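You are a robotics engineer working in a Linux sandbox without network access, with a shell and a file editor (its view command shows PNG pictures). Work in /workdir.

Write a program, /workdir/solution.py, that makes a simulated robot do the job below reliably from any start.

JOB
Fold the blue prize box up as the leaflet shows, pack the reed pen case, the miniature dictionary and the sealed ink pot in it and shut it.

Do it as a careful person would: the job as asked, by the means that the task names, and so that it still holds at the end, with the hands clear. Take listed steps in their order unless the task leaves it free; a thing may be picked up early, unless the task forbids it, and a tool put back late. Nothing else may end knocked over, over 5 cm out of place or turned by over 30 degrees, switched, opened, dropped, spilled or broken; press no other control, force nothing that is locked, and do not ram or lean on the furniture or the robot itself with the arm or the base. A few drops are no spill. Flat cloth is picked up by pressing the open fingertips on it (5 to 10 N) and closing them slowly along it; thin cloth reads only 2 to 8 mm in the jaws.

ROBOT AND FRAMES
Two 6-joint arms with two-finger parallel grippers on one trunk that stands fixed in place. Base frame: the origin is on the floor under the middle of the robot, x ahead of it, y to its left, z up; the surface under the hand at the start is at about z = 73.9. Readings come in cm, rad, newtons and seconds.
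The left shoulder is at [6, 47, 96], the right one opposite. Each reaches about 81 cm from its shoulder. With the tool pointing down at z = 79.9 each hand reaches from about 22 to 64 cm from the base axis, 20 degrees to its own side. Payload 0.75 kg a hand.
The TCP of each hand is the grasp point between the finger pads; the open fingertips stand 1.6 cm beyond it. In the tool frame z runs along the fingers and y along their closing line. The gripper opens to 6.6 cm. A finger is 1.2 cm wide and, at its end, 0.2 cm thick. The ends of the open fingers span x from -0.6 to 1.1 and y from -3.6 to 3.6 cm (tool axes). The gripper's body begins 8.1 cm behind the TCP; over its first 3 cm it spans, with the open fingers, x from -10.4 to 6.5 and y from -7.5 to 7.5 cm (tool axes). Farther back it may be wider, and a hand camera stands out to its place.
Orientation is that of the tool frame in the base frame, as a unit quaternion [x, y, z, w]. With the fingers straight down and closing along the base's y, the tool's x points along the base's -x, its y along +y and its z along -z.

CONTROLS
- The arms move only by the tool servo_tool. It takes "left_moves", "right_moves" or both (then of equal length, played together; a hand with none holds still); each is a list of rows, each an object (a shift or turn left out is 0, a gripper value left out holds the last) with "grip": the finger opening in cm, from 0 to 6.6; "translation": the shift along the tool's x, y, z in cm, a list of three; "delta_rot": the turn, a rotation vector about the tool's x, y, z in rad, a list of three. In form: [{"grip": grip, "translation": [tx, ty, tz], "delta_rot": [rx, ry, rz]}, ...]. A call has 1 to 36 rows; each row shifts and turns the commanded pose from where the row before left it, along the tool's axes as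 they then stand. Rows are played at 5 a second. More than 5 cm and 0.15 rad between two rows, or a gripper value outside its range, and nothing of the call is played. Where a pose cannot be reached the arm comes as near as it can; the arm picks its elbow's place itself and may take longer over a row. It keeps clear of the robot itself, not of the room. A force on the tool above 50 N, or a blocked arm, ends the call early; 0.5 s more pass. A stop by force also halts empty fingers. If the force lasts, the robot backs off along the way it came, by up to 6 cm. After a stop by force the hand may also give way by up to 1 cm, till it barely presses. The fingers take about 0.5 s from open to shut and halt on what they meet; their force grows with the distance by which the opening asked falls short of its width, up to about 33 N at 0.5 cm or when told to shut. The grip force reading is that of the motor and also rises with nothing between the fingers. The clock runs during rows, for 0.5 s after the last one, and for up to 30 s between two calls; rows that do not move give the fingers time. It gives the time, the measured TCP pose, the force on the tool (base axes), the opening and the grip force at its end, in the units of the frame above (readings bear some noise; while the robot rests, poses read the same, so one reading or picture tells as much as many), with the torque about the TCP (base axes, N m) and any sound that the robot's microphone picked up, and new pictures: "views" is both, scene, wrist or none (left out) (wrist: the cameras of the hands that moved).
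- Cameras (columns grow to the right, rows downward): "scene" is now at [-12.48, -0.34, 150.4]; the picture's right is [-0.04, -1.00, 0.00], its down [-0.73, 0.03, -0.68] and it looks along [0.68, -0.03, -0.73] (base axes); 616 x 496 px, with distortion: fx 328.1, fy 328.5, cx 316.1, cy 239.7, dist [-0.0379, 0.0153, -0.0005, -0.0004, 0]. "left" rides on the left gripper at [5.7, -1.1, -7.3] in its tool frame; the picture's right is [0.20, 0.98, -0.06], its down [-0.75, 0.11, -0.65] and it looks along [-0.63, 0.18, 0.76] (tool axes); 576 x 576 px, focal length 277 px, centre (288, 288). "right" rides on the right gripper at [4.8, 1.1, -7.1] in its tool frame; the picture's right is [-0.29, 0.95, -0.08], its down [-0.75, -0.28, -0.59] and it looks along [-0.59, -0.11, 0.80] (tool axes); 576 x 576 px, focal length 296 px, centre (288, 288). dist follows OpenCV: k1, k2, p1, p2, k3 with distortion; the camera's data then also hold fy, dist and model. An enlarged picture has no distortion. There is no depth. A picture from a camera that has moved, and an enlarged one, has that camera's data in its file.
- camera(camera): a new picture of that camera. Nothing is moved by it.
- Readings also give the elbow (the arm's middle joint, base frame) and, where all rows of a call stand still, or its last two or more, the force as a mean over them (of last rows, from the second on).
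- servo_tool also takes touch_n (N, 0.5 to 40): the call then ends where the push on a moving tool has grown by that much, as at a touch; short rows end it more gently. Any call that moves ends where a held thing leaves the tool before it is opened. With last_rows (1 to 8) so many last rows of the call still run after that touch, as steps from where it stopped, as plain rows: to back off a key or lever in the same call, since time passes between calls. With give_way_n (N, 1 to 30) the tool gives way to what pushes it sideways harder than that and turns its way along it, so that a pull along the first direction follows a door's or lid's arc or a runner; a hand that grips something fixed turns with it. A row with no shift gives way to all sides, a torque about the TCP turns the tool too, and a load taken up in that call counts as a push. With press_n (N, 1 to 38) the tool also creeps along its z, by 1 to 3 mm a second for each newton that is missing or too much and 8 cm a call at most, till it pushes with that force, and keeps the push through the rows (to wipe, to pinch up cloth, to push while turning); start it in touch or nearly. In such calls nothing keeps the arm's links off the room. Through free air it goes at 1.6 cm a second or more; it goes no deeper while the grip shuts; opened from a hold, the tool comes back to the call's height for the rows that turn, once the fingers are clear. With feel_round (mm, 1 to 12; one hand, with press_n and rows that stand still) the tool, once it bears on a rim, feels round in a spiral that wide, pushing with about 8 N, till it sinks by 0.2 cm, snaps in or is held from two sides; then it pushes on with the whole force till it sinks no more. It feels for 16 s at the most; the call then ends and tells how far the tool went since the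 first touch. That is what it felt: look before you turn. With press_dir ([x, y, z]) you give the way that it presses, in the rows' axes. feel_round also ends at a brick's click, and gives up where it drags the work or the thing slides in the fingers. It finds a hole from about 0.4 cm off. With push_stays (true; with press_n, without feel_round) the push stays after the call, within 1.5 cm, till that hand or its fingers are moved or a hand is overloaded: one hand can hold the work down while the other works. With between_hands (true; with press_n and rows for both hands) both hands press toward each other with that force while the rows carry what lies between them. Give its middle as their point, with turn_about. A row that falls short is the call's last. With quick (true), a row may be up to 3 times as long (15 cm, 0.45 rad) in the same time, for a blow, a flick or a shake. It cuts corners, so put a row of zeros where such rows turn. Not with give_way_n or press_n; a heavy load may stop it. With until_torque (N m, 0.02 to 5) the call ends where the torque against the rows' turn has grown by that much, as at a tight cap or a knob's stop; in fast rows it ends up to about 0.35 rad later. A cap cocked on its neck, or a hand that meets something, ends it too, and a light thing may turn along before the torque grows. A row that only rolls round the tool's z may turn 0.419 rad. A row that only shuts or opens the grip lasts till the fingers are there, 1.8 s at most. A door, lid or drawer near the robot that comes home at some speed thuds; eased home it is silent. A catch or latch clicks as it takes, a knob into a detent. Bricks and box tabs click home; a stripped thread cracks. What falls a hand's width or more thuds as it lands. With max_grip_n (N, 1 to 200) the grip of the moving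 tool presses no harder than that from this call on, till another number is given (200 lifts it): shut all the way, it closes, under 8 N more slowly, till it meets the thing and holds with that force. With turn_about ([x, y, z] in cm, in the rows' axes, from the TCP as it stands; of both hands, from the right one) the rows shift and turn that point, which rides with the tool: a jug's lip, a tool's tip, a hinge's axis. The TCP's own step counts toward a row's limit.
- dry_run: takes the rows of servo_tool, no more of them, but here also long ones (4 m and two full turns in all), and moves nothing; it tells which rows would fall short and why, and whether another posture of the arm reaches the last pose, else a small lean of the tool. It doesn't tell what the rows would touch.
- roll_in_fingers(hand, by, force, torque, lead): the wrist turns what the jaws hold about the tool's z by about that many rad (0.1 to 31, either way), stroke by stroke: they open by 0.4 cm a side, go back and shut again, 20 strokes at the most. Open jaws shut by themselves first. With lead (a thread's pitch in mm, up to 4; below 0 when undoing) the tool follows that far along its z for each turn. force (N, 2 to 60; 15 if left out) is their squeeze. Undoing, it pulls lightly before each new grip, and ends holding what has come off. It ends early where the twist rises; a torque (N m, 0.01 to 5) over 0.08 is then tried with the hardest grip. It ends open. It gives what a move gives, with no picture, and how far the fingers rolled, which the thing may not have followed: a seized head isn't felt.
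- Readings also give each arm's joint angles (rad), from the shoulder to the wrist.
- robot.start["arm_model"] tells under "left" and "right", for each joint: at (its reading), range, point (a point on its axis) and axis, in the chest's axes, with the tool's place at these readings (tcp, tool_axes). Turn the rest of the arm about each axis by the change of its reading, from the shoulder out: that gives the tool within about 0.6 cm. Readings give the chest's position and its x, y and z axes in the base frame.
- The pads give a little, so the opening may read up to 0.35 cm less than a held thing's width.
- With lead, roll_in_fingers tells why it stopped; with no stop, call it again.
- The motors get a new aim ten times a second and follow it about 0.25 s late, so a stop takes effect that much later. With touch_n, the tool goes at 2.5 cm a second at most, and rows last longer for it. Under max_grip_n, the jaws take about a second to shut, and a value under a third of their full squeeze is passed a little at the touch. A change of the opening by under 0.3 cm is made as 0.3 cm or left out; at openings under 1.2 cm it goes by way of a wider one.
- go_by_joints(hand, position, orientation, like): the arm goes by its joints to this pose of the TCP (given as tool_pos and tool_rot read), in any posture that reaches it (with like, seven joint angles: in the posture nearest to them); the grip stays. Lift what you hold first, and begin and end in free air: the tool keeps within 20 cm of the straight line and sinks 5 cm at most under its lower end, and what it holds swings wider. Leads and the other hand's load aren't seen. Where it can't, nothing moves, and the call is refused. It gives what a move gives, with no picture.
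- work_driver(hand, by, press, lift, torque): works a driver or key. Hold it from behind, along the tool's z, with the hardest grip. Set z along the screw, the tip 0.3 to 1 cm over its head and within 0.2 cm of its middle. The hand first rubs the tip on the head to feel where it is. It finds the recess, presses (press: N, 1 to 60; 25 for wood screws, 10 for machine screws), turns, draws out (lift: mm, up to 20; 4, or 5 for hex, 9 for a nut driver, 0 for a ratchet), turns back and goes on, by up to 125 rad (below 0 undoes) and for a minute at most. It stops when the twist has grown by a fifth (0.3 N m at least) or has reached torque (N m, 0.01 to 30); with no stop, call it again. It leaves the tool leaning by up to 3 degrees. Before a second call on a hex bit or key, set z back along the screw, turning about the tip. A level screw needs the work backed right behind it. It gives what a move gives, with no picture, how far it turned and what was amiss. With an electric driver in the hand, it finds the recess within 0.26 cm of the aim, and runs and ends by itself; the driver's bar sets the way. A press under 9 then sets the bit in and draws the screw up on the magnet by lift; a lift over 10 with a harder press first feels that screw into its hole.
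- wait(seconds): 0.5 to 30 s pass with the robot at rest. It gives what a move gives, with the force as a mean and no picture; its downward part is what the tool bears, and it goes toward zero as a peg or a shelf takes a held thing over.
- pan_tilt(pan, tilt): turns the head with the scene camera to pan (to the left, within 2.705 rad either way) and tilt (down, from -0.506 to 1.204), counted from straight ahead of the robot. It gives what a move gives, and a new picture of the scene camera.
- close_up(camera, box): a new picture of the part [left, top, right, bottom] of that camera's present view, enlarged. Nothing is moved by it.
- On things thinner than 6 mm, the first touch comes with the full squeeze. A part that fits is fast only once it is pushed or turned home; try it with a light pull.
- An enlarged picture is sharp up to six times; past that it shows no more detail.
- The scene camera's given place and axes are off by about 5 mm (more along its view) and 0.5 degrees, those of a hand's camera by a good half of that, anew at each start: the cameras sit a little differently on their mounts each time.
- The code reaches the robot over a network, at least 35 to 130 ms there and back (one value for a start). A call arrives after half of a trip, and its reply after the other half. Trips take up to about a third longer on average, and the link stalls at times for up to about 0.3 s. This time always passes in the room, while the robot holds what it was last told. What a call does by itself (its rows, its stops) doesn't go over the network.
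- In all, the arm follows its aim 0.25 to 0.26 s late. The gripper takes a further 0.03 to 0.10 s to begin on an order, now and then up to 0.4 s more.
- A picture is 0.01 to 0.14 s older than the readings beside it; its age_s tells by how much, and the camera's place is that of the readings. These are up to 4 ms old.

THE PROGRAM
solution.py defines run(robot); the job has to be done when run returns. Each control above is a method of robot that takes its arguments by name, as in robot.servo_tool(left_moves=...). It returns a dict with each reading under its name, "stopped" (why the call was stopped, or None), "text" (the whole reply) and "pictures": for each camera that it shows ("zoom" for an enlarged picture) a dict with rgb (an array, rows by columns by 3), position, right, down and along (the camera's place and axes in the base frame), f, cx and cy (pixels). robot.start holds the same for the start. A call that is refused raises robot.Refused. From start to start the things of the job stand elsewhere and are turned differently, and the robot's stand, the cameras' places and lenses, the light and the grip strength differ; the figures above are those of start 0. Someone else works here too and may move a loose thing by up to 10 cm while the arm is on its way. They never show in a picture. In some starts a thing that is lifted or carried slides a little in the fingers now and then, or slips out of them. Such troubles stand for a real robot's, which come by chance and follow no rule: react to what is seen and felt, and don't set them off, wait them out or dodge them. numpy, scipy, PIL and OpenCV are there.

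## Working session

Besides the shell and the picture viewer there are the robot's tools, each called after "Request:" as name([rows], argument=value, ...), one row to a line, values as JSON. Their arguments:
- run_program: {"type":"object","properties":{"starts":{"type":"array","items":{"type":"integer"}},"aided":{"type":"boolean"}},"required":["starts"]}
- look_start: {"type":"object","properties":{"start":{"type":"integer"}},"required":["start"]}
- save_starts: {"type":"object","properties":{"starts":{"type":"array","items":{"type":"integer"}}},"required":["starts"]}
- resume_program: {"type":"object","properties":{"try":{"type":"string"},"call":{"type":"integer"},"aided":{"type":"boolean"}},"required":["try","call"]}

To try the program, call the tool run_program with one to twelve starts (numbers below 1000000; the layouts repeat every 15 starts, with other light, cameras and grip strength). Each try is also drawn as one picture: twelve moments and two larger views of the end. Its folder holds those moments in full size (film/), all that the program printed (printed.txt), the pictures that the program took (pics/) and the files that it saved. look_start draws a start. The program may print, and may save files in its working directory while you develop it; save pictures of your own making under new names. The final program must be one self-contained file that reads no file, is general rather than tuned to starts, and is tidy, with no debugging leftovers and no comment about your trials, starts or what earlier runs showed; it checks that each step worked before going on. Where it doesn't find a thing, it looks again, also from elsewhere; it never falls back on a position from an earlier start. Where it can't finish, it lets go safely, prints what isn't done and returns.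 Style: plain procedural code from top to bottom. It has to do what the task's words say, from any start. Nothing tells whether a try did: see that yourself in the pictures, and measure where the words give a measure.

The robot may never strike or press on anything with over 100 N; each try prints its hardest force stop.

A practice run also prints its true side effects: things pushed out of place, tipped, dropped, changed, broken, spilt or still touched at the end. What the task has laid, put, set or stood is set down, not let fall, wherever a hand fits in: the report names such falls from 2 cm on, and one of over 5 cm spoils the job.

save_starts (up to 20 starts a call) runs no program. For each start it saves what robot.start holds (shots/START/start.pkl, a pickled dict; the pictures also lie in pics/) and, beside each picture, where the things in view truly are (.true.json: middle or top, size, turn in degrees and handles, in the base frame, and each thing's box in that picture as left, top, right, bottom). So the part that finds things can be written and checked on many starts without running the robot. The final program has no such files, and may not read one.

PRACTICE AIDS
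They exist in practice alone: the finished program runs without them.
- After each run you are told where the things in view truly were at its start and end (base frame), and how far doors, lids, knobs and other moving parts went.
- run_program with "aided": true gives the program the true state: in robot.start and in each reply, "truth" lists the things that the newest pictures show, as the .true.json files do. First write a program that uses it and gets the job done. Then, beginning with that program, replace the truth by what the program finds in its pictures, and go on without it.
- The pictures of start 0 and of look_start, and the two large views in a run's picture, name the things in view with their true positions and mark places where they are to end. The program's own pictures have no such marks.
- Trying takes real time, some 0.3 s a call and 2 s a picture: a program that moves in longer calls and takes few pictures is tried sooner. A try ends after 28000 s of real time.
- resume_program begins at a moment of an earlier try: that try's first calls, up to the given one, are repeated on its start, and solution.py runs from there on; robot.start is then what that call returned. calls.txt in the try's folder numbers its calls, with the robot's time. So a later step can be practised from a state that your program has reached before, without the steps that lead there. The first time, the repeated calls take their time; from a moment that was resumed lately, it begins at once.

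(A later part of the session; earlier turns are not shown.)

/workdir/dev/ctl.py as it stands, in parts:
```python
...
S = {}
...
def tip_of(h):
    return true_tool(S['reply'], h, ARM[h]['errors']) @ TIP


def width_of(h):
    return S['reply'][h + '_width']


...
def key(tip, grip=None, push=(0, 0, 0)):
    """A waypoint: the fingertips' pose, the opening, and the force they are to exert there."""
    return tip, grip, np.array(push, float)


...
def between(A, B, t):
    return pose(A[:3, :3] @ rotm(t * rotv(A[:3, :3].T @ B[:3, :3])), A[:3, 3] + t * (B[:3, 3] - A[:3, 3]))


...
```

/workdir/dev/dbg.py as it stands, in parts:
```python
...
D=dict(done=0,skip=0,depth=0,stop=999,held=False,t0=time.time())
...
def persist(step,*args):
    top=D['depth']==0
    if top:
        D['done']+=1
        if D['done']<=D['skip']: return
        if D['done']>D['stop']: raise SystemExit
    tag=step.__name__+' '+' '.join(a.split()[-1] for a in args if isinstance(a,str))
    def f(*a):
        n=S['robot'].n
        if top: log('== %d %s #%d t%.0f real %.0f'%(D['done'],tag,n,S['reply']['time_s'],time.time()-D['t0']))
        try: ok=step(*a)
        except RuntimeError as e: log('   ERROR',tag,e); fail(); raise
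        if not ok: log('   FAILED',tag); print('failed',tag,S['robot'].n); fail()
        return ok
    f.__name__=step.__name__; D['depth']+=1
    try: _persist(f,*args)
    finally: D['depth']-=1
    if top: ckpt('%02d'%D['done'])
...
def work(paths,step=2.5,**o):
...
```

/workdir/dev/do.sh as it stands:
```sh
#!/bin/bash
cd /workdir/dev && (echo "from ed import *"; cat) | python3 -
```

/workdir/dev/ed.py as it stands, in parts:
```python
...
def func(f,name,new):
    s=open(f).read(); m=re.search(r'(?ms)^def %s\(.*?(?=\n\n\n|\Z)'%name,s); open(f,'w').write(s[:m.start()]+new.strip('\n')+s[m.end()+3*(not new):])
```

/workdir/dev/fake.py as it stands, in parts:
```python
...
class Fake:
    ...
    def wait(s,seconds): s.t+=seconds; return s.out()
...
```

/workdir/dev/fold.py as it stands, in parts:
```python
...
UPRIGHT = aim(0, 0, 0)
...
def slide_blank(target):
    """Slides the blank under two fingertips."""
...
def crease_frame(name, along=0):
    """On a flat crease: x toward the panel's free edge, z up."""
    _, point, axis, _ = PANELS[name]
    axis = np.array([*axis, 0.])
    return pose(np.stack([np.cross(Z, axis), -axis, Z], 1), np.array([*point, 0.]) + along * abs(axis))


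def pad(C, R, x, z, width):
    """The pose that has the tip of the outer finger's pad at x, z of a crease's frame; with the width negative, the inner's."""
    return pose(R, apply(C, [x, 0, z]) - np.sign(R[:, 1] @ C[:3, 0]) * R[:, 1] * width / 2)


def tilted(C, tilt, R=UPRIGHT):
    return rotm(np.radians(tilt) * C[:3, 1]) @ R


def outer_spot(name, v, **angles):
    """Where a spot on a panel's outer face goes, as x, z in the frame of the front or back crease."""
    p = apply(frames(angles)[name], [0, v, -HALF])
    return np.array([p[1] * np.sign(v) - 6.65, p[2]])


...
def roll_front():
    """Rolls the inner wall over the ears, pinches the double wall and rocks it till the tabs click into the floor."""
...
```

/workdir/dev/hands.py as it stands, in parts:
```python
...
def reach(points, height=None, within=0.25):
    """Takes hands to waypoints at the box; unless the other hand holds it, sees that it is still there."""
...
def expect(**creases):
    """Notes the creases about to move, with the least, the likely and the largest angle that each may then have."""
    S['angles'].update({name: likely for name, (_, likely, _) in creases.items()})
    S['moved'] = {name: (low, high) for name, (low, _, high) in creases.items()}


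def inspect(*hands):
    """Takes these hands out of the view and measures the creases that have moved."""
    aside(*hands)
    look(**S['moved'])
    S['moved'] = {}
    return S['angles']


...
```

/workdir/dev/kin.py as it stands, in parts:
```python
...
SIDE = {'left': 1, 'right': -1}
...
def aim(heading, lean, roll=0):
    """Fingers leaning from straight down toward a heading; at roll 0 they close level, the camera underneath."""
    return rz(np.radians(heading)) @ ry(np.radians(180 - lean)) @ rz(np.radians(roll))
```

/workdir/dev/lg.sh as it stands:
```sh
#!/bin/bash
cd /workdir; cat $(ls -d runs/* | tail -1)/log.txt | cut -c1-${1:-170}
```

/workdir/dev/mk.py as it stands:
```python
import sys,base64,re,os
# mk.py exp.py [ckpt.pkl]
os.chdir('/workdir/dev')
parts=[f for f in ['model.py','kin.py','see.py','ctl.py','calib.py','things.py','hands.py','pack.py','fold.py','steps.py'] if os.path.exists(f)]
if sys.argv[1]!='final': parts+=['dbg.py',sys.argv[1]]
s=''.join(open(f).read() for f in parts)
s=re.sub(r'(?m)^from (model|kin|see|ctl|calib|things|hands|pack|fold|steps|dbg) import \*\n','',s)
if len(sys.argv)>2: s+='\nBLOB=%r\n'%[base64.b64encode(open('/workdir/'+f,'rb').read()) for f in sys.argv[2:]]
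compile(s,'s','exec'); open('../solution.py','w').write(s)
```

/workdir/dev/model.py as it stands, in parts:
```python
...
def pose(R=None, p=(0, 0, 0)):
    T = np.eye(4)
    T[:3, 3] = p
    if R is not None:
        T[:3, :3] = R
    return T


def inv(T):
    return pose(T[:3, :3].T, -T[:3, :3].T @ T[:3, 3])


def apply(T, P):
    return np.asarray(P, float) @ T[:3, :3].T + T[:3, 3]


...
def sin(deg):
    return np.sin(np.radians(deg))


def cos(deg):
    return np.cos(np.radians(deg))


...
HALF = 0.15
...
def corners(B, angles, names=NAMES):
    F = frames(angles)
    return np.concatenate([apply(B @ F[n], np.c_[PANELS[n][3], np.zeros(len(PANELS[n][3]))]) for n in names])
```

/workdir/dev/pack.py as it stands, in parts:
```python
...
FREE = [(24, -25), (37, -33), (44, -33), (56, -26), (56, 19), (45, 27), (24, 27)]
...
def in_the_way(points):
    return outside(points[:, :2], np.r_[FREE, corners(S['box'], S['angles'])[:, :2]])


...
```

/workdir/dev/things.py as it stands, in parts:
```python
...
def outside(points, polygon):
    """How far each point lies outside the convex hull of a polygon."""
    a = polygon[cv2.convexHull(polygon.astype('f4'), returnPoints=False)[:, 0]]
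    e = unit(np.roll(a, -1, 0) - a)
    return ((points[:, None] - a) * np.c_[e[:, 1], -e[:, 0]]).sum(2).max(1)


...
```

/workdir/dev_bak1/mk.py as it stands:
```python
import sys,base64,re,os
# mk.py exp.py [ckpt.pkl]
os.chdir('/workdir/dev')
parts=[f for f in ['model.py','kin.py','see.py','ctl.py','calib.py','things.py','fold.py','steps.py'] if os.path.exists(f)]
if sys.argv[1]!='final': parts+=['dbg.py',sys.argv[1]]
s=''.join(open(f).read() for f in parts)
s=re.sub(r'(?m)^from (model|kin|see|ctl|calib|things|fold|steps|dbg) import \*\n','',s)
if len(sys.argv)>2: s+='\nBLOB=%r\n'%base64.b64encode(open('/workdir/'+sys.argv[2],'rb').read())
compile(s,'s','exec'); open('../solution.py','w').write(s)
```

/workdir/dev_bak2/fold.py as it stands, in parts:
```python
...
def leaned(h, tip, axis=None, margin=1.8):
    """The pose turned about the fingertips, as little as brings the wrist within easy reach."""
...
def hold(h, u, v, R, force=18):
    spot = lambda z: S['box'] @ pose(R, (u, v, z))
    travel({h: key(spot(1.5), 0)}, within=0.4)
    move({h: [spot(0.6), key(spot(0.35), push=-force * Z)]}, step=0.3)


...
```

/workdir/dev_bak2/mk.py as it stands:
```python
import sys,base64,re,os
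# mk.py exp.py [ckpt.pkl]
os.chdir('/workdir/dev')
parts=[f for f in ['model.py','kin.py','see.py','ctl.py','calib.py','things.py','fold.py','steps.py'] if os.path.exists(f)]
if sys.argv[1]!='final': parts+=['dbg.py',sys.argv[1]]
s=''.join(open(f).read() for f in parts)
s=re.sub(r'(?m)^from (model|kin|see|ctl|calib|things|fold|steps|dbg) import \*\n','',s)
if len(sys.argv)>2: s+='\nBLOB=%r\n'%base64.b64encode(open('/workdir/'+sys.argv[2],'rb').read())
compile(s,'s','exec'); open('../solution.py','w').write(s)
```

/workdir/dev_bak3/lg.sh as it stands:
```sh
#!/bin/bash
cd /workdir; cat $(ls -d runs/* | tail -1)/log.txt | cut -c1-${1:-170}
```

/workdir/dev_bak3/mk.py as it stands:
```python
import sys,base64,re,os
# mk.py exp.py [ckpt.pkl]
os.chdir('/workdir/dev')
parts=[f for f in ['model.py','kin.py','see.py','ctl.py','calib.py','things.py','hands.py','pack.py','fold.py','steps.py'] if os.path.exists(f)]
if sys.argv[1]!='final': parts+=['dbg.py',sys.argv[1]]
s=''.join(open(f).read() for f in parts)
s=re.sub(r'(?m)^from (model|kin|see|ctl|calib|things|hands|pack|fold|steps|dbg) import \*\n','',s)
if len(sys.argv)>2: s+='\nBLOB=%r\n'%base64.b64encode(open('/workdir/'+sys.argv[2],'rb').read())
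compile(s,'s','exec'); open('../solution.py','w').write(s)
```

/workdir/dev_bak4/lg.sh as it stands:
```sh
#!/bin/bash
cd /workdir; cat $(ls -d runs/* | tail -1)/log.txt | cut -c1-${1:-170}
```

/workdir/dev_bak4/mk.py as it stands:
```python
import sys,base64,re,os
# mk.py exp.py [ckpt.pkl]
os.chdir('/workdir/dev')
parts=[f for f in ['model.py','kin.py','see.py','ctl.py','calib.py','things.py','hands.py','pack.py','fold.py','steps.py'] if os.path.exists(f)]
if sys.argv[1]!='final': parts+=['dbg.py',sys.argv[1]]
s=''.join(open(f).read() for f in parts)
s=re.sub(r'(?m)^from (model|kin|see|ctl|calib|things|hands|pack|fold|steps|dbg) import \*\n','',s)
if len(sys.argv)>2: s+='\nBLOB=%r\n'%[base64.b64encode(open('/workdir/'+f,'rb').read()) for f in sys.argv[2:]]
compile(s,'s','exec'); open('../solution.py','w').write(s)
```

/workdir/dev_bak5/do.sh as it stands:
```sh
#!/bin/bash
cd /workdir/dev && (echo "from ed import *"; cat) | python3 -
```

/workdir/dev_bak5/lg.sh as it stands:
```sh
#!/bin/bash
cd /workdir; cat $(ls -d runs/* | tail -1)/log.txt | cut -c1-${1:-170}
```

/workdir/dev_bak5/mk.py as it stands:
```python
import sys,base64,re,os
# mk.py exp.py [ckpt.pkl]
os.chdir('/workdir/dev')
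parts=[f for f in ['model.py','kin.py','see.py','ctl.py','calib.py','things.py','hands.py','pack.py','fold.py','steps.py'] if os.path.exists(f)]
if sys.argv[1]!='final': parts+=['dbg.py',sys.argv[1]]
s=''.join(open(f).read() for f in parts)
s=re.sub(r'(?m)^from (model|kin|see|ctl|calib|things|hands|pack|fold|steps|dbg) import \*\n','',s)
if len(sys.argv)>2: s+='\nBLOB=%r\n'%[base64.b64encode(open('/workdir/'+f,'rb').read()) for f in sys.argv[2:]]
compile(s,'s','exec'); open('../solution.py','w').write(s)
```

```bash
cd /workdir && dev/do.sh <<'E'
func('fold.py','slide_blank','''def slide_blank(target):
    """Slides the blank between two finger pads, one at each of its ends."""
    def pads(share, out, z, down=0, inward=0):
        B, keys = between(S['box'], target, share), {}
        for h, name, length in (('right', 'inner', 4.12), ('left', 'flap', 3.53)):
            C = crease_frame(name)
            tip = leaned(h, B @ pad(C, tilted(C, 9), length + out, z, 6.6), B[:3, 1])
            keys[h] = key(inv(S['box']) @ tip, 6.6, -down * Z - inward * SIDE[h] * Y)
        return keys

    reach(pads(0, 1, 1.2), within=0.3)
    way = [pads(0, 1, 0.3), pads(0, 1, -HALF, 5), pads(0, 0, -HALF, 5)]
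    way += [pads(share, 0, -HALF, 5, 4) for share in (0, 0.25, 0.5, 0.75, 1, 1)]
    way += [pads(1, 0, -HALF, 5), pads(1, 1, -HALF, 2), pads(1, 1, 2)]
    work({h: [keys[h] for keys in way] for h in SIDE}, 0.5)
    S['box'] = target
''')
func('pack.py','in_the_way','''def in_the_way(points):
    fingers = apply(S['box'], [(u, v, 0) for u in (-2, 2) for v in (-19, 30)])
    return outside(points[:, :2], np.r_[FREE, corners(S['box'], S['angles'])[:, :2], fingers[:, :2]])
''')
func('fold.py','roll_front','''def roll_front():
    """The right hand rolls the inner wall over the ears and pinches the double wall; the left presses its tabs into the floor."""
    hold('left', 2.2, aim(-90, 40, -90))
    C, (front, top, inner) = crease_frame('front', 5.2), (S['angles'][name] for name in ('front', 'top', 'inner'))
    first = min(front + top + inner, 170)
    slopes = [first - 27, *(first + (190 - first) * np.array([0, 0.37, 0.77, 1])), 238, 270]
    tables = [front - 14, front, 70, 83, 86, 88, 90], [top - 6, *(top + (42 - top) * np.array([0, 0.31, 0.72, 1])), 54, 70]

    def at(slope):
        front, top = (np.interp(slope, slopes, table) for table in tables)
        x, z = outer_spot('inner', -14.74, front=front, top=top, inner=slope - front - top)
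        x += np.interp(slope, [170, 230], [0.3, 0])
        tilt, width = (np.degrees(np.arctan2(z - 1.5, 0.2 - x)), np.hypot(z - 1.5, 0.2 - x)) if slope > 190 else (40, 4.6)
        push = np.interp(slope, [87, 190], [0, 4]) * C[:3, :3] @ [-0.5 * max(sin(slope), 0), 0, cos(min(slope, 180))]
        return key(pad(C, tilted(C, tilt), x, z, -width), width, push)

    def pinch(grip):
        return [key(pose(UPRIGHT, (5.2, -6.33, z)), grip, -4 * Z)] * 4

    def ridge(z, force=0):
        return key(pose(aim(-41, 28, -90), (-6.3, -6.1, z)), 0, -force * Z)

    reach({'right': at(slopes[0])})
    expect(front=(30, 90, 94), top=(10, 36, 40), inner=(20, 72, 76))
    work({'right': [at(a) for a in np.linspace(slopes[0], 180, 13)[1:]]}, 0.6)
    work({'right': [at(a) for a in range(185, 256, 5)]}, 0.3, max_grip_n=20)
    z, clicks = tip_of('right')[2, 3] - S['box'][2, 3], S['clicks']
    work({'right': pinch(0)}, max_grip_n=200)
    reach({'left': ridge(6)}, within=0.15)
    work({'left': [ridge(4.9), *(ridge(4.6, force) for force in (6, 12, 18, 24))]}, 0.3)
    for _ in range(4):
        work({'right': pinch(1.4) + pinch(0)})
        if S['clicks'] > clicks:
            break
    work({'right': pinch(1.4)})
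    wait(7)
    work({'right': pinch(6.6), 'left': [ridge(4.6, 12), ridge(4.6), ridge(7)]})
    if inspect(*SIDE)['front'] > 80 and S['clicks']:
        S['locked'] = dict.fromkeys(('front', 'top', 'inner', 'far', 'near', 'far_fe', 'near_fe'), 90)
        S['angles'].update(S['locked'])
    return bool(S['locked'])
''')
E
python3 dev/mk.py e0.py; python3 dev/fake.py 5 2>&1 | tail -3; grep -n "CHECK\|^==" /tmp/fake/log.txt | grep -B1 CHECK | cut -c1-150; cat dev/fake.py | head -45
```

```text
The box is folded, packed and shut.
time 745.8 calls 276
34:== 10 start_fold far #24 t53 real 0
50:   CHECK 40 {'right low': -0.7}
54:== 11 fold_wall near #42 t85 real 0
59:   CHECK 47 {'hands': -0.2}
--
169:== 20 start_fold far_wing #147 t401 real 1
190:   CHECK 168 {'left low': -0.3}
--
228:== 24 fold_wall flap #201 t515 real 2
233:   CHECK 206 {'hands': -0.3}
# dry run of solution.py (mk.py e0.py) against an ideal kinematic robot: CHECK lines in /tmp/fake/log.txt, swept map
import sys,os,numpy as np,pickle,json,glob
os.makedirs('/tmp/fake',exist_ok=True); os.chdir('/tmp/fake'); os.system('rm -f *.pkl log.txt')
g={}; exec(compile(open('/workdir/solution.py').read(),'solution.py','exec'),g); S,ARM=g['S'],g['ARM']
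n=int(sys.argv[1]) if len(sys.argv)>1 else 6
class Fake:
    class Refused(Exception): pass
    start=pickle.load(open('/workdir/shots/%d/start.pkl'%n,'rb')); t=0; start.pop('truth',0)
    def out(s):
        o=dict(stopped=None,text='click',time_s=s.t,pictures={})
        for h,k in g['SIDE'].items():
            a=ARM[h]; q=a['q']; T=g['fk'](h,q); q=q*[-k,1,1,-k,1,-k]
            o.update({h+'_joint angles':list(np.insert(q,2,0)),h+'_tool_pos':list(T[:3,3]),h+'_tool_rot':list(g['Rot'].from_matrix(T[:3,:3]).as_quat()),h+'_width':max(a['grip'],s.w.get(h,0)),h+'_wrist_force':[0,0,0],h+'_grasp_force':0,h+'_ft_torque':[0,0,0]})
        return o
    w={}
    def servo_tool(s,**k):
        s.w=dict(Fake.w,**(dict(left=5.4,right=5.4) if k.get('max_grip_n') in(10.5,9,6) else {})); s.t+=.6+.2*max(len(v) for n,v in k.items() if n.endswith('moves')); return s.out()
    def wait(s,seconds): s.t+=seconds; return s.out()
t=json.load(open('/workdir/shots/%d/pics/000_scene.true.json'%n)); T={x['name']:x for x in (t if isinstance(t,list) else t['things'])}
P=lambda x,a=0,z=74:g['pose'](g['rz'](np.radians(x['yaw']+a)),[*x['centre'][:2],z])
def find_blank(): S['box']=P(T['blue prize box']); g['rest'](); return True
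def calibrate(): g['rest'](); return True
def find_things(*a):
    g['rest']()
    for k in a: S['things'].setdefault(k,dict(pose=P(T[k],90*('dict' in k),73.85),size=np.array(g['SIZES'][k]),cost=0))
    return True
_put=g['put']
def put(name,h,spot,*a):
    g['log']('   PUT',name,S['things'][name]['pose'][:2,3],spot[:2,3],'lean %.0f'%np.degrees(np.arccos(-g['grasp_pose'](h,name)[2,2])))
    Fake.w[h]=g['SIZES'][name][1]; _put(name,h,spot,*a); Fake.w[h]=0
xs,ys=np.arange(15,70),np.arange(-50,45); H=np.full((len(xs),len(ys)),99.); _c=g['command_for']
def command_for(h,goal,grip,push):
    if 8<g['D']['done']<26:
        p=g['hand_geo'](g['reachable'](h,goal)@g['inv'](g['TIP']),grip)[0]; p=p[p[:,2]<79]
        np.minimum.at(H,(np.clip(p[:,0].round().astype(int)-15,0,54),np.clip(p[:,1].round().astype(int)+50,0,94)),p[:,2]-73.85)
    return _c(h,goal,grip,push)
g.update(find_blank=find_blank,calibrate=calibrate,find_things=find_things,put=put,command_for=command_for,look=lambda **k:0,peek=lambda t:0,insist=lambda *a:0,hand_picture=lambda h:0,
  sightings=lambda p,name,own=None:[S['things'][name]],side_picture=lambda h:0,covered=lambda *a:0,colour_masks=lambda *a:dict(table=np.ones((9,9))),top_view=lambda p,i,z,x,y:(np.ones((len(x),len(y)))*(x[:,None]>31)*(y>-46),0),slid=lambda h,name,T:T)
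g['run'](Fake()); print('time',S['reply']['time_s'],'calls',S['robot'].n)
if len(sys.argv)>2:
    print('   '+''.join('%-5d'%y for y in ys[::5]))
    for x,r in list(zip(xs,H))[::-1]:
        if r.min()<9: print(x,''.join('.' if v>5 else str(max(int(v),0)) for v in r))
```

```bash
cd /workdir && dev/do.sh <<'E'
sub('dbg.py',"if D['done']>D['stop']: raise SystemExit","if D['done']>min(D['stop'],D['skip']+D.get('steps',99)): raise SystemExit")
E
echo "D.update(steps=1,maxfail=1,held=True,trace=lambda n:n==18)" > dev/e2.py; python3 dev/mk.py e2.py runs/068_start{55,50,57}/ck_17_*.pkl runs/068_start{45,49,53}/ck_06_*.pkl
```

```text
(no output)
```

Request:
resume_program(try="068_start49", call=53, aided=true)

```text
start 49: the program ran to its end; ended at 92 s after 8 calls; force stops 0; side effects: none; picture: runs/071_start49/film.png
truly, at the start (base frame, cm): blue prize box middle [43.6, -11.6, 74.1], turned 26.0 degrees; reed pen case middle [57.6, 34.8, 75.0], turned 16.0 degrees; blue prize box inside top [43.5, -11.5, 74.2], turned 26.0 degrees; miniature dictionary middle [52.2, -32.3, 75.3], turned -94.0 degrees; sealed ink pot middle [42.1, -37.6, 75.4], turned -116.0 degrees; blue prize box inner wall middle [49.6, -24.0, 74.1], turned to 0.0 degrees (shut 90.0, open 0.0); blue prize box wall top middle [48.5, -21.8, 74.1], turned to -0.0 degrees (shut 90.0, open 0.0); blue prize box left front ear middle [37.8, -24.5, 74.1], turned to -0.0 degrees (shut 90.0, open 0.0); blue prize box front wall middle [47.4, -19.6, 74.1], turned to -0.0 degrees (shut 90.0, open 0.0); blue prize box left lid wing middle [27.2, -0.2, 74.1], turned to 0.0 degrees (shut 90.0, open 0.0); blue prize box lid middle [36.2, 3.8, 74.1], turned to -0.0 degrees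 (shut 90.0, open 0.0); blue prize box lid flap middle [32.7, 10.8, 74.1], turned to 0.0 degrees (shut 90.0, open 0.0); blue prize box left back ear middle [30.1, -8.5, 74.1], turned to 0.0 degrees (shut 90.0, open 0.0); blue prize box back wall middle [39.8, -3.7, 74.1], turned to -0.0 degrees (shut 90.0, open 0.0); blue prize box left side middle [33.9, -16.4, 74.1], turned to 0.0 degrees (shut 90.0, open 0.0); blue prize box right front ear middle [57.3, -15.1, 74.1], turned to -0.0 degrees (shut 90.0, open 0.0)
truly, at the end (base frame, cm): blue prize box middle [40.0, -9.6, 74.1], turned 1.0 degrees; reed pen case middle [57.6, 34.8, 75.0], turned 16.0 degrees; blue prize box inside top [39.9, -9.5, 74.2], turned 1.0 degrees; miniature dictionary middle [53.0, -36.2, 75.3], turned -90.0 degrees; sealed ink pot middle [42.1, -37.6, 75.4], turned -116.0 degrees; blue prize box lid flap middle [39.5, 15.3, 74.1], turned to -0.0 degrees (shut 90.0, open 0.0); blue prize box inner wall middle [40.2, -23.4, 74.1], turned to -0.0 degrees (shut 90.0, open 0.0); blue prize box wall top middle [40.2, -21.0, 74.1], turned to -0.0 degrees (shut 90.0, open 0.0); blue prize box front wall middle [40.1, -18.5, 74.1], turned to -0.0 degrees (shut 90.0, open 0.0); blue prize box lid middle [39.6, 7.5, 74.1], turned to 0.0 degrees (shut 90.0, open 0.0); blue prize box left front ear middle [29.3, -18.9, 74.1], turned to 0.0 degrees (shut 90.0, open 0.0); blue prize box left lid wing middle [29.8, 7.6, 74.1], turned to -0.0 degrees (shut 90.0, open 0.0); blue prize box right lid wing middle [49.4, 7.9, 74.1], turned to 0.0 degrees (shut 90.0, open 0.0); blue prize box right front ear middle [50.9, -18.5, 74.1], turned to 0.0 degrees (shut 90.0, open 0.0); blue prize box back wall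 middle [39.8, -0.8, 74.1], turned to -0.0 degrees (shut 90.0, open 0.0); blue prize box left side middle [29.1, -9.8, 74.1], turned to -0.0 degrees (shut 90.0, open 0.0)
truly, parts that move: blue prize box inner wall turns from 90 (shut) to 0 (open) degrees: 0 at the start, 0 to 0 on the way, -0 at the end; blue prize box wall top turns from 90 (shut) to 0 (open) degrees: -0 at the start, -0 to -0 on the way, -0 at the end; blue prize box left front ear turns from 90 (shut) to 0 (open) degrees: -0 at the start, -0 to -0 on the way, 0 at the end; blue prize box front wall turns from 90 (shut) to 0 (open) degrees: -0 at the start, -0 to -0 on the way, -0 at the end; blue prize box left lid wing turns from 90 (shut) to 0 (open) degrees: 0 at the start, 0 to 0 on the way, -0 at the end; blue prize box lid turns from 90 (shut) to 0 (open) degrees: -0 at the start, -0 to -0 on the way, 0 at the end; blue prize box lid flap turns from 90 (shut) to 0 (open) degrees: 0 at the start, 0 to 0 on the way, -0 at the end; blue prize box left back ear turns from 90 (shut) to 0 (open) degrees: 0 at the start, 0 to 0 on the way, 0 at the end
```

Request:
resume_program(try="068_start55", call=305, aided=true)

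```text
start 55: the program ran to its end; ended at 627 s after 21 calls; force stops 0; side effects: none; picture: runs/072_start55/film.png
truly, at the start (base frame, cm): blue prize box middle [42.3, -16.5, 74.7], turned -9.0 degrees; reed pen case middle [52.0, 20.1, 75.7], turned -10.0 degrees; blue prize box inside top [42.3, -16.4, 74.9], turned -9.0 degrees; miniature dictionary middle [60.5, -35.7, 75.9], turned -59.0 degrees; sealed ink pot middle [34.9, -35.3, 76.2], turned -122.0 degrees; blue prize box inner wall middle [40.2, -30.1, 74.7], turned to 0.0 degrees (shut 90.0, open 0.0); blue prize box wall top middle [40.6, -27.7, 74.7], turned to -0.0 degrees (shut 90.0, open 0.0); blue prize box front wall middle [40.9, -25.2, 74.7], turned to -0.0 degrees (shut 90.0, open 0.0); blue prize box left lid wing middle [35.3, 2.2, 74.7], turned to 0.0 degrees (shut 90.0, open 0.0); blue prize box left back ear middle [33.0, -6.2, 74.7], turned to 0.0 degrees (shut 90.0, open 0.0); blue prize box right front ear middle [51.6, -27.1, 74.7], turned to -0.0 degrees (shut 90.0, open 0.0); blue prize box left front ear middle [30.2, -23.8, 74.7], turned to -0.0 degrees (shut 90.0, open 0.0); blue prize box left side middle [31.6, -14.9, 74.7], turned to 0.0 degrees (shut 90.0, open 0.0); blue prize box lid middle [44.9, 0.4, 74.7], turned to -0.0 degrees (shut 90.0, open 0.0); blue prize box back wall middle [43.7, -7.8, 74.7], turned to -0.0 degrees (shut 90.0, open 0.0); blue prize box right side middle [53.0, -18.2, 74.7], turned to 0.0 degrees (shut 90.0, open 0.0)
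truly, at the end (base frame, cm): blue prize box middle [36.0, -9.7, 74.8], turned -7.0 degrees; reed pen case middle [51.5, 31.1, 75.7], turned 0.0 degrees; blue prize box inside top [36.0, -9.5, 74.9], turned -7.0 degrees; miniature dictionary middle [60.5, -35.7, 75.9], turned -59.0 degrees; sealed ink pot middle [41.2, -37.2, 76.2], turned -180.0 degrees; blue prize box inner wall middle [34.8, -18.8, 80.3], turned to 56.4 degrees (shut 90.0, open 0.0); blue prize box wall top middle [34.7, -19.5, 78.1], turned to 13.7 degrees (shut 90.0, open 0.0); blue prize box lid flap middle [39.2, 15.1, 74.8], turned to 0.0 degrees (shut 90.0, open 0.0); blue prize box front wall middle [34.9, -17.8, 76.3], turned to 44.3 degrees (shut 90.0, open 0.0); blue prize box right front ear middle [41.3, -16.8, 77.2], turned to 88.8 degrees (shut 90.0, open 0.0); blue prize box left front ear middle [29.1, -15.3, 77.2], turned to 86.4 degrees (shut 90.0, open 0.0); blue prize box lid middle [38.2, 7.3, 74.8], turned to 0.0 degrees (shut 90.0, open 0.0); blue prize box left lid wing middle [28.5, 8.8, 74.8], turned to 0.0 degrees (shut 90.0, open 0.0); blue prize box right lid wing middle [48.0, 6.3, 74.8], turned to 0.0 degrees (shut 90.0, open 0.0); blue prize box right side middle [44.8, -10.8, 76.9], turned to 83.8 degrees (shut 90.0, open 0.0); blue prize box left side middle [27.2, -8.5, 76.9], turned to 84.4 degrees (shut 90.0, open 0.0)
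truly, parts that move: blue prize box inner wall turns from 90 (shut) to 0 (open) degrees: 0 at the start, 0 to 77.4 on the way, 56.4 at the end; blue prize box wall top turns from 90 (shut) to 0 (open) degrees: -0 at the start, -0 to 33.7 on the way, 13.7 at the end; blue prize box front wall turns from 90 (shut) to 0 (open) degrees: -0 at the start, -0.1 to 92.8 on the way, 44.3 at the end; blue prize box left lid wing turns from 90 (shut) to 0 (open) degrees: 0 at the start, 0 to 0 on the way, 0 at the end; blue prize box left back ear turns from 90 (shut) to 0 (open) degrees: 0 at the start, -27.9 to 146.9 on the way, 86.5 at the end; blue prize box right front ear turns from 90 (shut) to 0 (open) degrees: -0 at the start, -14.4 to 150.3 on the way, 88.8 at the end; blue prize box left front ear turns from 90 (shut) to 0 (open) degrees: -0 at the start, -27.9 to 147.8 on the way, 86.4 at the end; blue prize box left side turns from 90 (shut) to 0 (open) degrees: 0 at the start, 0 to 146.5 on the way, 84.4 at the end
failed roll_front  325
```

```bash
cd /workdir && cat runs/070*/log.txt; dev/lg.sh
```

```text
== 18 roll_front  #305 t575 real 451
   #306 right goal [  5.2  -14.53   3.99] at [  5.31 -14.48   3.92] push [0. 0. 0.] F [1.7, -0.1, 3.0] w 4.65 0.0
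   #307 right goal [ 5.2  -5.57  3.52] at [ 5.22 -5.75  3.26] push [ 0.   0.  -3.6] F [-6.9, -6.3, 7.6] w 4.68 0.6
   #308 right goal [ 5.2  -6.02  1.59] at [ 5.54 -5.19  4.19] push [ 0.  0. -4.] F [-14.5, -11.2, 37.3] w 2.73 18.7
   [309 589s] stopped in row 4 (right hand): the held thing left the tool; the commanded pose is now the measured one
   #310 right goal [ 5.2  -6.33  4.19] at [ 5.68 -6.36  5.45] push [ 0.  0. -4.] F [0.5, -1.6, 0.8] w 0.0 25.8
   CHECK 311 {'hands': -0.2}
   #311 left goal [-6.3 -6.1  6. ] at [-5.77 -5.84  6.26] push [0. 0. 0.] F [1.0, -1.6, 2.0] w 0.0 20.0
   #312 left goal [-6.3 -6.1  6. ] at [-6.14 -6.16  5.85] push [0. 0. 0.] F [-3.3, 11.0, 0.8] w 0.0 19.9
   #313 left goal [-6.3 -6.1  6. ] at [-6.52 -6.19  5.98] push [0. 0. 0.] F [2.6, -8.4, -2.9] w 0.0 19.8
   #314 left goal [-6.3 -6.1  6. ] at [-6.35 -6.17  6.12] push [0. 0. 0.] F [4.5, -13.3, -2.9] w 0.0 19.1
   #315 left goal [-6.3 -6.1  4.6] at [-6.57 -3.12  0.23] push [  0.   0. -24.] F [2.6, -3.1, 11.4] w 0.0 19.1
   #316 right goal [ 5.2  -6.33  4.19] at [ 5.64 -6.32  5.45] push [ 0.  0. -4.] F [-1.0, 0.1, 0.6] w 0.0 25.6
   #317 right goal [ 5.2  -6.33  4.19] at [ 5.64 -6.32  5.45] push [ 0.  0. -4.] F [0.4, -0.1, -0.2] w 0.0 25.9
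   #318 right goal [ 5.2  -6.33  4.19] at [ 5.64 -6.32  5.45] push [ 0.  0. -4.] F [-0.1, -0.7, 0.7] w 0.0 25.6
   #319 right goal [ 5.2  -6.33  4.19] at [ 5.64 -6.32  5.45] push [ 0.  0. -4.] F [-0.6, 0.1, 0.6] w 0.0 25.8
   #320 right goal [ 5.2  -6.33  4.19] at [ 5.64 -6.32  5.45] push [ 0.  0. -4.] F [-1.7, -1.1, -1.0] w 1.4 0.0
   held #322 far=84 far_be=84 far_fe=89 front=53 inner=58 near=84 near_be=86 near_fe=86 top=14 [36.0, -9.5] -7.0 
   #323 right goal [ 5.2  -6.33  4.19] at [ 5.61 -6.31  5.44] push [ 0.  0. -4.] F [-0.9, 0.1, 0.1] w 6.57 0.1
   #323 left goal [-6.3 -6.1  7. ] at [-5.76 -5.98  6.95] push [0. 0. 0.] F [0.8, -1.5, -4.1] w 0.0 19.4
   #324 left goal [-3. 28. 11.] at [-3.31 27.76 11.2 ] push [0. 0. 0.] F [5.6, -4.6, -2.6] w 0.0 19.2
   #324 right goal [ -3. -20.  11.] at [ -2.88 -20.23  11.04] push [0. 0. 0.] F [5.5, 4.2, -1.9] w 6.57 0.0
   look #325 d3.0 s0.80 (36.2 -9.7 -7.6) front=44 inner=56  EST front 38/44 top 40/14 inner 50/56
   FAILED roll_front 
   failed #326  [36.0, -9.7] -7.0 cat: 'runs/070*/log.txt': No such file or directory
```

```bash
cd /workdir && ls runs/072_start55/film runs/072_start55/pics; cat dev/sheet.py; grep -B3 -m1 "== 18" runs/068_start55/log.txt
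```

```text
runs/072_start55/film:
00_0s.png
01_28s.png
02_56s.png
03_87s.png
04_115s.png
05_147s.png
06_189s.png
07_241s.png
08_309s.png
09_413s.png
10_516s.png
11_627s.png

runs/072_start55/pics:
350_zoom.json
350_zoom.png
368_zoom.json
368_zoom.png
371_zoom.json
371_zoom.png
372_zoom.json
372_zoom.png
import sys,glob
from PIL import Image, ImageDraw
# usage: sheet.py out cols scale files...
out,cols,sc=sys.argv[1],int(sys.argv[2]),float(sys.argv[3]); fs=sys.argv[4:]
ims=[Image.open(f).convert('RGB') for f in fs]
w=int(max(i.width for i in ims)*sc); h=int(max(i.height for i in ims)*sc)
W=Image.new('RGB',(w*cols,h*((len(ims)+cols-1)//cols)))
for k,i in enumerate(ims):
    i=i.resize((int(i.width*sc),int(i.height*sc)),Image.LANCZOS).point(lambda v:int(255*(v/255)**0.7))
    ImageDraw.Draw(i).text((3,3),fs[k].split('/')[-1],fill=(255,255,0))
    W.paste(i,((k%cols)*w,(k//cols)*h))
W.save(out)
   look #297 d0.1 s0.92 (38.6 -8.0 -3.6)   EST top 19/2 inner 0/20
   held #302 far_fe=94 front=91 inner=48 near_fe=96 top=16 [38.3, -7.9] -3.0 
   look #305 d0.1 s0.91 (38.5 -7.9 -3.4) far_fe=89 front=52 inner=26 near_fe=86 top=6  EST front 49/52 top 24/6 inner 11/26
== 18 roll_front  #305 t575 real 563
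```

```bash
cd /workdir && cat > dev/e2.py <<'E'
D.update(steps=1,maxfail=1,held=True,chunk={18:3})
_reach=reach
def reach(p,*a,**k):
    if 'left' in p: raise SystemExit
    _reach(p,*a,**k)
E
python3 dev/mk.py e2.py runs/068_start{55,50,57}/ck_17_*.pkl
```

```text
(no output)
```

Request:
resume_program(try="068_start55", call=305, aided=true)

```text
start 55: the program ran to its end; ended at 595 s after 23 calls; force stops 0; side effects: prize is still touched; prize front is still touched; prize inner is still touched; picture: runs/073_start55/film.png
truly, at the start (base frame, cm): blue prize box middle [42.3, -16.5, 74.7], turned -9.0 degrees; reed pen case middle [52.0, 20.1, 75.7], turned -10.0 degrees; blue prize box inside top [42.3, -16.4, 74.9], turned -9.0 degrees; miniature dictionary middle [60.5, -35.7, 75.9], turned -59.0 degrees; sealed ink pot middle [34.9, -35.3, 76.2], turned -122.0 degrees; blue prize box inner wall middle [40.2, -30.1, 74.7], turned to 0.0 degrees (shut 90.0, open 0.0); blue prize box wall top middle [40.6, -27.7, 74.7], turned to -0.0 degrees (shut 90.0, open 0.0); blue prize box front wall middle [40.9, -25.2, 74.7], turned to -0.0 degrees (shut 90.0, open 0.0); blue prize box left lid wing middle [35.3, 2.2, 74.7], turned to 0.0 degrees (shut 90.0, open 0.0); blue prize box left back ear middle [33.0, -6.2, 74.7], turned to 0.0 degrees (shut 90.0, open 0.0); blue prize box right front ear middle [51.6, -27.1, 74.7], turned to -0.0 degrees (shut 90.0, open 0.0); blue prize box left front ear middle [30.2, -23.8, 74.7], turned to -0.0 degrees (shut 90.0, open 0.0); blue prize box left side middle [31.6, -14.9, 74.7], turned to 0.0 degrees (shut 90.0, open 0.0); blue prize box lid middle [44.9, 0.4, 74.7], turned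 to -0.0 degrees (shut 90.0, open 0.0); blue prize box back wall middle [43.7, -7.8, 74.7], turned to -0.0 degrees (shut 90.0, open 0.0); blue prize box right side middle [53.0, -18.2, 74.7], turned to 0.0 degrees (shut 90.0, open 0.0)
truly, at the end (base frame, cm): blue prize box middle [37.9, -8.1, 75.3], turned -5.0 degrees; reed pen case middle [51.5, 31.1, 75.7], turned 0.0 degrees; blue prize box inside top [37.9, -7.9, 75.5], turned -5.0 degrees; miniature dictionary middle [60.5, -35.7, 75.9], turned -59.0 degrees; sealed ink pot middle [41.2, -37.2, 76.2], turned -180.0 degrees; blue prize box right front ear middle [43.4, -14.7, 78.2], turned to 89.9 degrees (shut 90.0, open 0.0); blue prize box back wall middle [38.7, 0.7, 74.7], turned to 5.1 degrees (shut 90.0, open 0.0); blue prize box wall top middle [37.4, -14.0, 80.4], turned to 48.7 degrees (shut 90.0, open 0.0); blue prize box inner wall middle [37.4, -13.7, 78.5], turned to 124.2 degrees (shut 90.0, open 0.0); blue prize box front wall middle [37.3, -14.5, 78.1], turned to 90.6 degrees (shut 90.0, open 0.0); blue prize box right back ear middle [44.8, -1.9, 77.0], turned to 84.0 degrees (shut 90.0, open 0.0); blue prize box right side middle [46.7, -8.7, 77.5], turned to 87.1 degrees (shut 90.0, open 0.0); blue prize box left back ear middle [32.2, -0.9, 77.0], turned to 86.7 degrees (shut 90.0, open 0.0); blue prize box left side middle [29.2, -7.1, 77.5], turned to 87.2 degrees (shut 90.0, open 0.0); blue prize box left front ear middle [31.3, -13.6, 78.2], turned to 89.9 degrees (shut 90.0, open 0.0); blue prize box lid middle [39.5, 9.0, 74.8], turned to -0.0 degrees (shut 90.0, open 0.0)
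truly, parts that move: blue prize box inner wall turns from 90 (shut) to 0 (open) degrees: 0 at the start, 0 to 125.3 on the way, 124.2 at the end; blue prize box wall top turns from 90 (shut) to 0 (open) degrees: -0 at the start, -0 to 48.7 on the way, 48.7 at the end; blue prize box front wall turns from 90 (shut) to 0 (open) degrees: -0 at the start, -0 to 92.9 on the way, 90.6 at the end; blue prize box left lid wing turns from 90 (shut) to 0 (open) degrees: 0 at the start, 0 to 0 on the way, 0 at the end; blue prize box left back ear turns from 90 (shut) to 0 (open) degrees: 0 at the start, 0 to 86.7 on the way, 86.7 at the end; blue prize box right front ear turns from 90 (shut) to 0 (open) degrees: -0 at the start, -0 to 105.6 on the way, 89.9 at the end; blue prize box left front ear turns from 90 (shut) to 0 (open) degrees: -0 at the start, -0 to 113.8 on the way, 89.9 at the end; blue prize box left side turns from 90 (shut) to 0 (open) degrees: 0 at the start, 0 to 87.2 on the way, 87.2 at the end
```

```bash
cd /workdir && dev/lg.sh; python3 dev/sheet.py /tmp/t.png 3 0.55 $(ls $(ls -d runs/* | tail -1)/pics/*zoom.png | sed -n '3,8p')
```

```text
== 18 roll_front  #305 t575 real 0
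    right goal [  5.2  -11.92   5.6 ] at [  5.19 -11.98   5.45] push [0. 0. 0.] F [-1.3, -2.0, -3.9] w 4.65 0.1
   row 3/12 #308 far=80 far_be=84 far_fe=89 front=53 inner=26 near=83 near_be=87 near_fe=86 top=6 [38.3, -7.9] -3.0 
    right goal [ 5.2  -8.96  5.98] at [ 5.17 -9.11  5.86] push [ 0.   0.5 -0.6] F [-4.8, -3.6, 2.7] w 4.65 0.1
   row 6/12 #310 front=75 [38.3, -7.9] -3.0 
    right goal [ 5.2  -6.77  5.09] at [ 5.33 -6.87  4.98] push [ 0.   0.6 -2.1] F [-5.4, -3.7, 5.5] w 4.68 0.7
   row 9/12 #312 far_fe=91 front=91 inner=36 near_fe=91 top=10 [38.3, -7.9] -3.0 
    right goal [ 5.2  -5.57  3.52] at [ 5.3  -5.78  3.43] push [ 0.   0.  -3.6] F [-5.6, -4.7, 8.3] w 4.68 0.8
   row 12/12 #314 far_fe=105 front=93 inner=57 near_fe=111 top=31 [38.3, -7.9] -3.0 
    right goal [ 5.2  -5.25  2.84] at [ 5.47 -5.38  3.29] push [ 0.  0. -4.] F [-9.4, -9.4, 15.7] w 4.25 2.7
   row 3/15 #316 near_fe=114 top=35 [38.3, -7.9] -3.0 
    right goal [ 5.2  -5.31  2.44] at [ 5.53 -5.2   3.65] push [ 0.  0. -4.] F [-4.2, -4.5, 9.3] w 3.5 3.9
   row 6/15 #318 inner=60 near_fe=111 [38.3, -7.9] -3.0 
    right goal [ 5.2  -5.46  2.09] at [ 5.57 -5.15  3.76] push [ 0.  0. -4.] F [-14.4, -13.3, 25.7] w 3.13 4.9
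   row 9/15 #320 far=82 inner=69 near_fe=109 top=32 [38.3, -7.8] -3.0 
    right goal [ 5.2  -5.71  1.81] at [ 5.56 -5.19  3.83] push [ 0.  0. -4.] F [-15.2, -13.1, 28.4] w 2.88 13.7
   row 12/15 #322 far_fe=102 inner=76 top=28 [38.3, -7.8] -3.0 
    right goal [ 5.2  -6.02  1.59] at [ 5.57 -5.3   3.95] push [ 0.  0. -4.] F [-14.8, -11.4, 28.7] w 2.64 17.9
   row 15/15 #324 far_fe=99 inner=89 near=85 near_fe=104 top=21 [38.3, -7.8] -3.0 
    right goal [ 5.2  -6.33  3.95] at [ 4.98 -6.41  3.82] push [ 0.  0. -4.] F [-5.9, -1.9, -12.4] w 1.02 32.7
   row 3/4 #326 back=5 far=87 far_fe=90 front=91 inner=125 near=87 near_fe=90 top=45 [37.9, -8.1] -5.0 5
    right goal [ 5.2  -6.33  3.95] at [ 4.99 -6.46  3.82] push [ 0.  0. -4.] F [-5.3, -2.3, -13.0] w 0.93 32.9
   row 4/4 #328 top=49 [37.9, -8.1] -5.0 5
```

View /tmp/t.png

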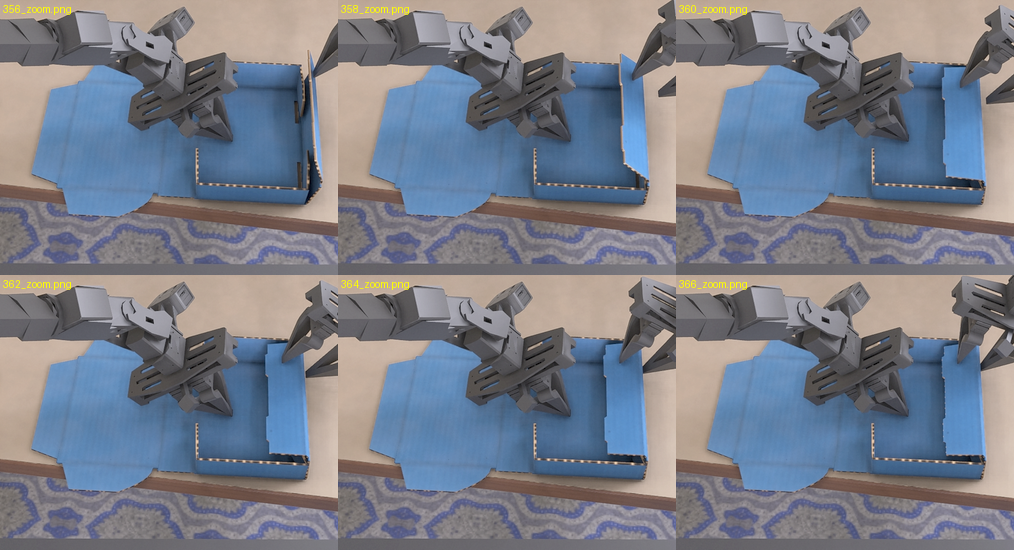

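```bash
cd /workdir && dev/do.sh <<'E'
func('fold.py','roll_front','''def double_front():
    """One finger rolls the inner wall down and draws the front wall back meanwhile, which would else wedge the ears under it."""
    C, (front, top, inner) = crease_frame('front', 5.2), (S['angles'][name] for name in ('front', 'top', 'inner'))
    first = min(front + top + inner, 170)
    square = max(140, first + 10)
    slopes = [first - 27, first, square, 190, 215, 240, 270]
    fronts = [front - 14, front, min(90, front + 0.75 * (square - first)), 80, 81, 85, 90]
    tops = [top - 6, top, max(top, 22), 40, 46, 54, 66]

    def at(slope):
        front, top = np.interp(slope, slopes, fronts), np.interp(slope, slopes, tops)
        x, z = outer_spot('inner', -14.64, front=front, top=top, inner=slope - front - top)
        x += np.interp(slope, [170, 230], [0.3, 0])
        tilt, width = (np.degrees(np.arctan2(z - 1.5, 0.3 - x)), np.hypot(z - 1.5, 0.3 - x)) if slope > 190 else (40, 4.6)
        push = np.interp(slope, [87, 190], [0, 4]) * C[:3, :3] @ [-0.5 * max(sin(slope), 0), 0, cos(min(slope, 180))]
        return key(pad(C, tilted(C, min(tilt, 42)), x, z, -width), width, push)

    reach({'right': at(slopes[0])})
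    expect(front=(30, 90, 94), top=(10, 36, 40), inner=(20, 72, 80))
    work({'right': [at(a) for a in np.linspace(slopes[0], 180, 13)[1:]]}, 0.6)
    work({'right': [at(a) for a in range(185, 256, 5)]}, 0.3, max_grip_n=20)
    work({'right': pinch(0, tip_of('right')[2, 3] - S['box'][2, 3])}, max_grip_n=200)
    return 0.5 < width_of('right') < 1.4


def pinch(grip, z=1.8):
    return [key(pose(UPRIGHT, (5.2, -6.33, z)), grip, -4 * Z)] * 5


def roll_front():
    """The right hand pinches the double wall shut, and the left presses on its ridge till the tabs click into the floor."""
    def ridge(z, force=0):
        return key(pose(aim(-41, 28, -90), (-6.3, -6.1, z)), 0, -force * Z)

    hold('left', 2.2, aim(-90, 40, -90))
    clicks = S['clicks']
    if double_front():
        work({'right': pinch(1.5) + pinch(0)})
        reach({'left': ridge(6)}, within=0.15)
        work({'left': [ridge(4.9), *(ridge(4.6, force) for force in (6, 12, 18, 24))]}, 0.3)
        for _ in range(4):
            if S['clicks'] == clicks:
                work({'right': pinch(1.4) + pinch(0)})
        work({'right': pinch(1.4)})
        wait(7)
        work({'left': [ridge(4.6, 12), ridge(4.6), ridge(7)]})
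    work({'right': pinch(6.6)})
    if inspect(*SIDE)['front'] > 80 and S['clicks']:
        S['locked'] = dict.fromkeys(('front', 'top', 'inner', 'far', 'near', 'far_fe', 'near_fe'), 90)
        S['angles'].update(S['locked'])
    return bool(S['locked'])
''')
E
cat > dev/e2.py <<'E'
D.update(steps=1,maxfail=1,held=True,chunk={18:99})
E
python3 dev/mk.py e2.py runs/068_start{55,50,57}/ck_17_*.pkl
```

```text
(no output)
```

Request:
resume_program(try="068_start55", call=305, aided=true)

```text
start 55: the program ran to its end; ended at 626 s after 27 calls; force stops 0; side effects: none; picture: runs/074_start55/film.png
truly, at the start (base frame, cm): blue prize box middle [42.3, -16.5, 74.7], turned -9.0 degrees; reed pen case middle [52.0, 20.1, 75.7], turned -10.0 degrees; blue prize box inside top [42.3, -16.4, 74.9], turned -9.0 degrees; miniature dictionary middle [60.5, -35.7, 75.9], turned -59.0 degrees; sealed ink pot middle [34.9, -35.3, 76.2], turned -122.0 degrees; blue prize box inner wall middle [40.2, -30.1, 74.7], turned to 0.0 degrees (shut 90.0, open 0.0); blue prize box wall top middle [40.6, -27.7, 74.7], turned to -0.0 degrees (shut 90.0, open 0.0); blue prize box front wall middle [40.9, -25.2, 74.7], turned to -0.0 degrees (shut 90.0, open 0.0); blue prize box left lid wing middle [35.3, 2.2, 74.7], turned to 0.0 degrees (shut 90.0, open 0.0); blue prize box left back ear middle [33.0, -6.2, 74.7], turned to 0.0 degrees (shut 90.0, open 0.0); blue prize box right front ear middle [51.6, -27.1, 74.7], turned to -0.0 degrees (shut 90.0, open 0.0); blue prize box left front ear middle [30.2, -23.8, 74.7], turned to -0.0 degrees (shut 90.0, open 0.0); blue prize box left side middle [31.6, -14.9, 74.7], turned to 0.0 degrees (shut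 90.0, open 0.0); blue prize box lid middle [44.9, 0.4, 74.7], turned to -0.0 degrees (shut 90.0, open 0.0); blue prize box back wall middle [43.7, -7.8, 74.7], turned to -0.0 degrees (shut 90.0, open 0.0); blue prize box right side middle [53.0, -18.2, 74.7], turned to 0.0 degrees (shut 90.0, open 0.0)
truly, at the end (base frame, cm): blue prize box middle [38.2, -7.5, 74.8], turned -5.0 degrees; blue prize box inside top [38.2, -7.3, 74.9], turned -5.0 degrees; miniature dictionary middle [60.5, -35.7, 75.9], turned -59.0 degrees; sealed ink pot middle [41.2, -37.2, 76.2], turned -180.0 degrees; blue prize box lid flap middle [40.5, 17.4, 74.7], turned to 0.0 degrees (shut 90.0, open 0.0); blue prize box wall top middle [37.6, -13.8, 79.1], turned to 85.2 degrees (shut 90.0, open 0.0); blue prize box lid middle [39.8, 9.5, 74.8], turned to -0.0 degrees (shut 90.0, open 0.0); blue prize box left lid wing middle [30.0, 10.7, 74.8], turned to 0.0 degrees (shut 90.0, open 0.0); blue prize box front wall middle [37.6, -14.2, 76.9], turned to 89.3 degrees (shut 90.0, open 0.0); blue prize box inner wall middle [37.7, -13.5, 77.0], turned to 93.8 degrees (shut 90.0, open 0.0); blue prize box left front ear middle [31.7, -13.3, 76.9], turned to 89.5 degrees (shut 90.0, open 0.0); blue prize box right front ear middle [43.6, -14.4, 76.9], turned to 89.5 degrees (shut 90.0, open 0.0); blue prize box right lid wing middle [49.6, 8.9, 74.8], turned to 0.0 degrees (shut 90.0, open 0.0); blue prize box back wall middle [39.0, 1.3, 74.8], turned to -0.1 degrees (shut 90.0, open 0.0); blue prize box left back ear middle [32.6, -0.5, 76.9], turned to 86.7 degrees (shut 90.0, open 0.0); blue prize box left side middle [29.6, -6.7, 76.9], turned to 89.0 degrees (shut 90.0, open 0.0)
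truly, parts that move: blue prize box inner wall turns from 90 (shut) to 0 (open) degrees: 0 at the start, 0 to 124.3 on the way, 93.8 at the end; blue prize box wall top turns from 90 (shut) to 0 (open) degrees: -0 at the start, -0 to 86 on the way, 85.2 at the end; blue prize box front wall turns from 90 (shut) to 0 (open) degrees: -0 at the start, -0 to 90.7 on the way, 89.3 at the end; blue prize box left lid wing turns from 90 (shut) to 0 (open) degrees: 0 at the start, 0 to 0 on the way, 0 at the end; blue prize box left back ear turns from 90 (shut) to 0 (open) degrees: 0 at the start, 0 to 86.7 on the way, 86.7 at the end; blue prize box right front ear turns from 90 (shut) to 0 (open) degrees: -0 at the start, -0 to 90.8 on the way, 89.5 at the end; blue prize box left front ear turns from 90 (shut) to 0 (open) degrees: -0 at the start, -0 to 90.8 on the way, 89.5 at the end; blue prize box left side turns from 90 (shut) to 0 (open) degrees: 0 at the start, 0 to 89 on the way, 89 at the end
```

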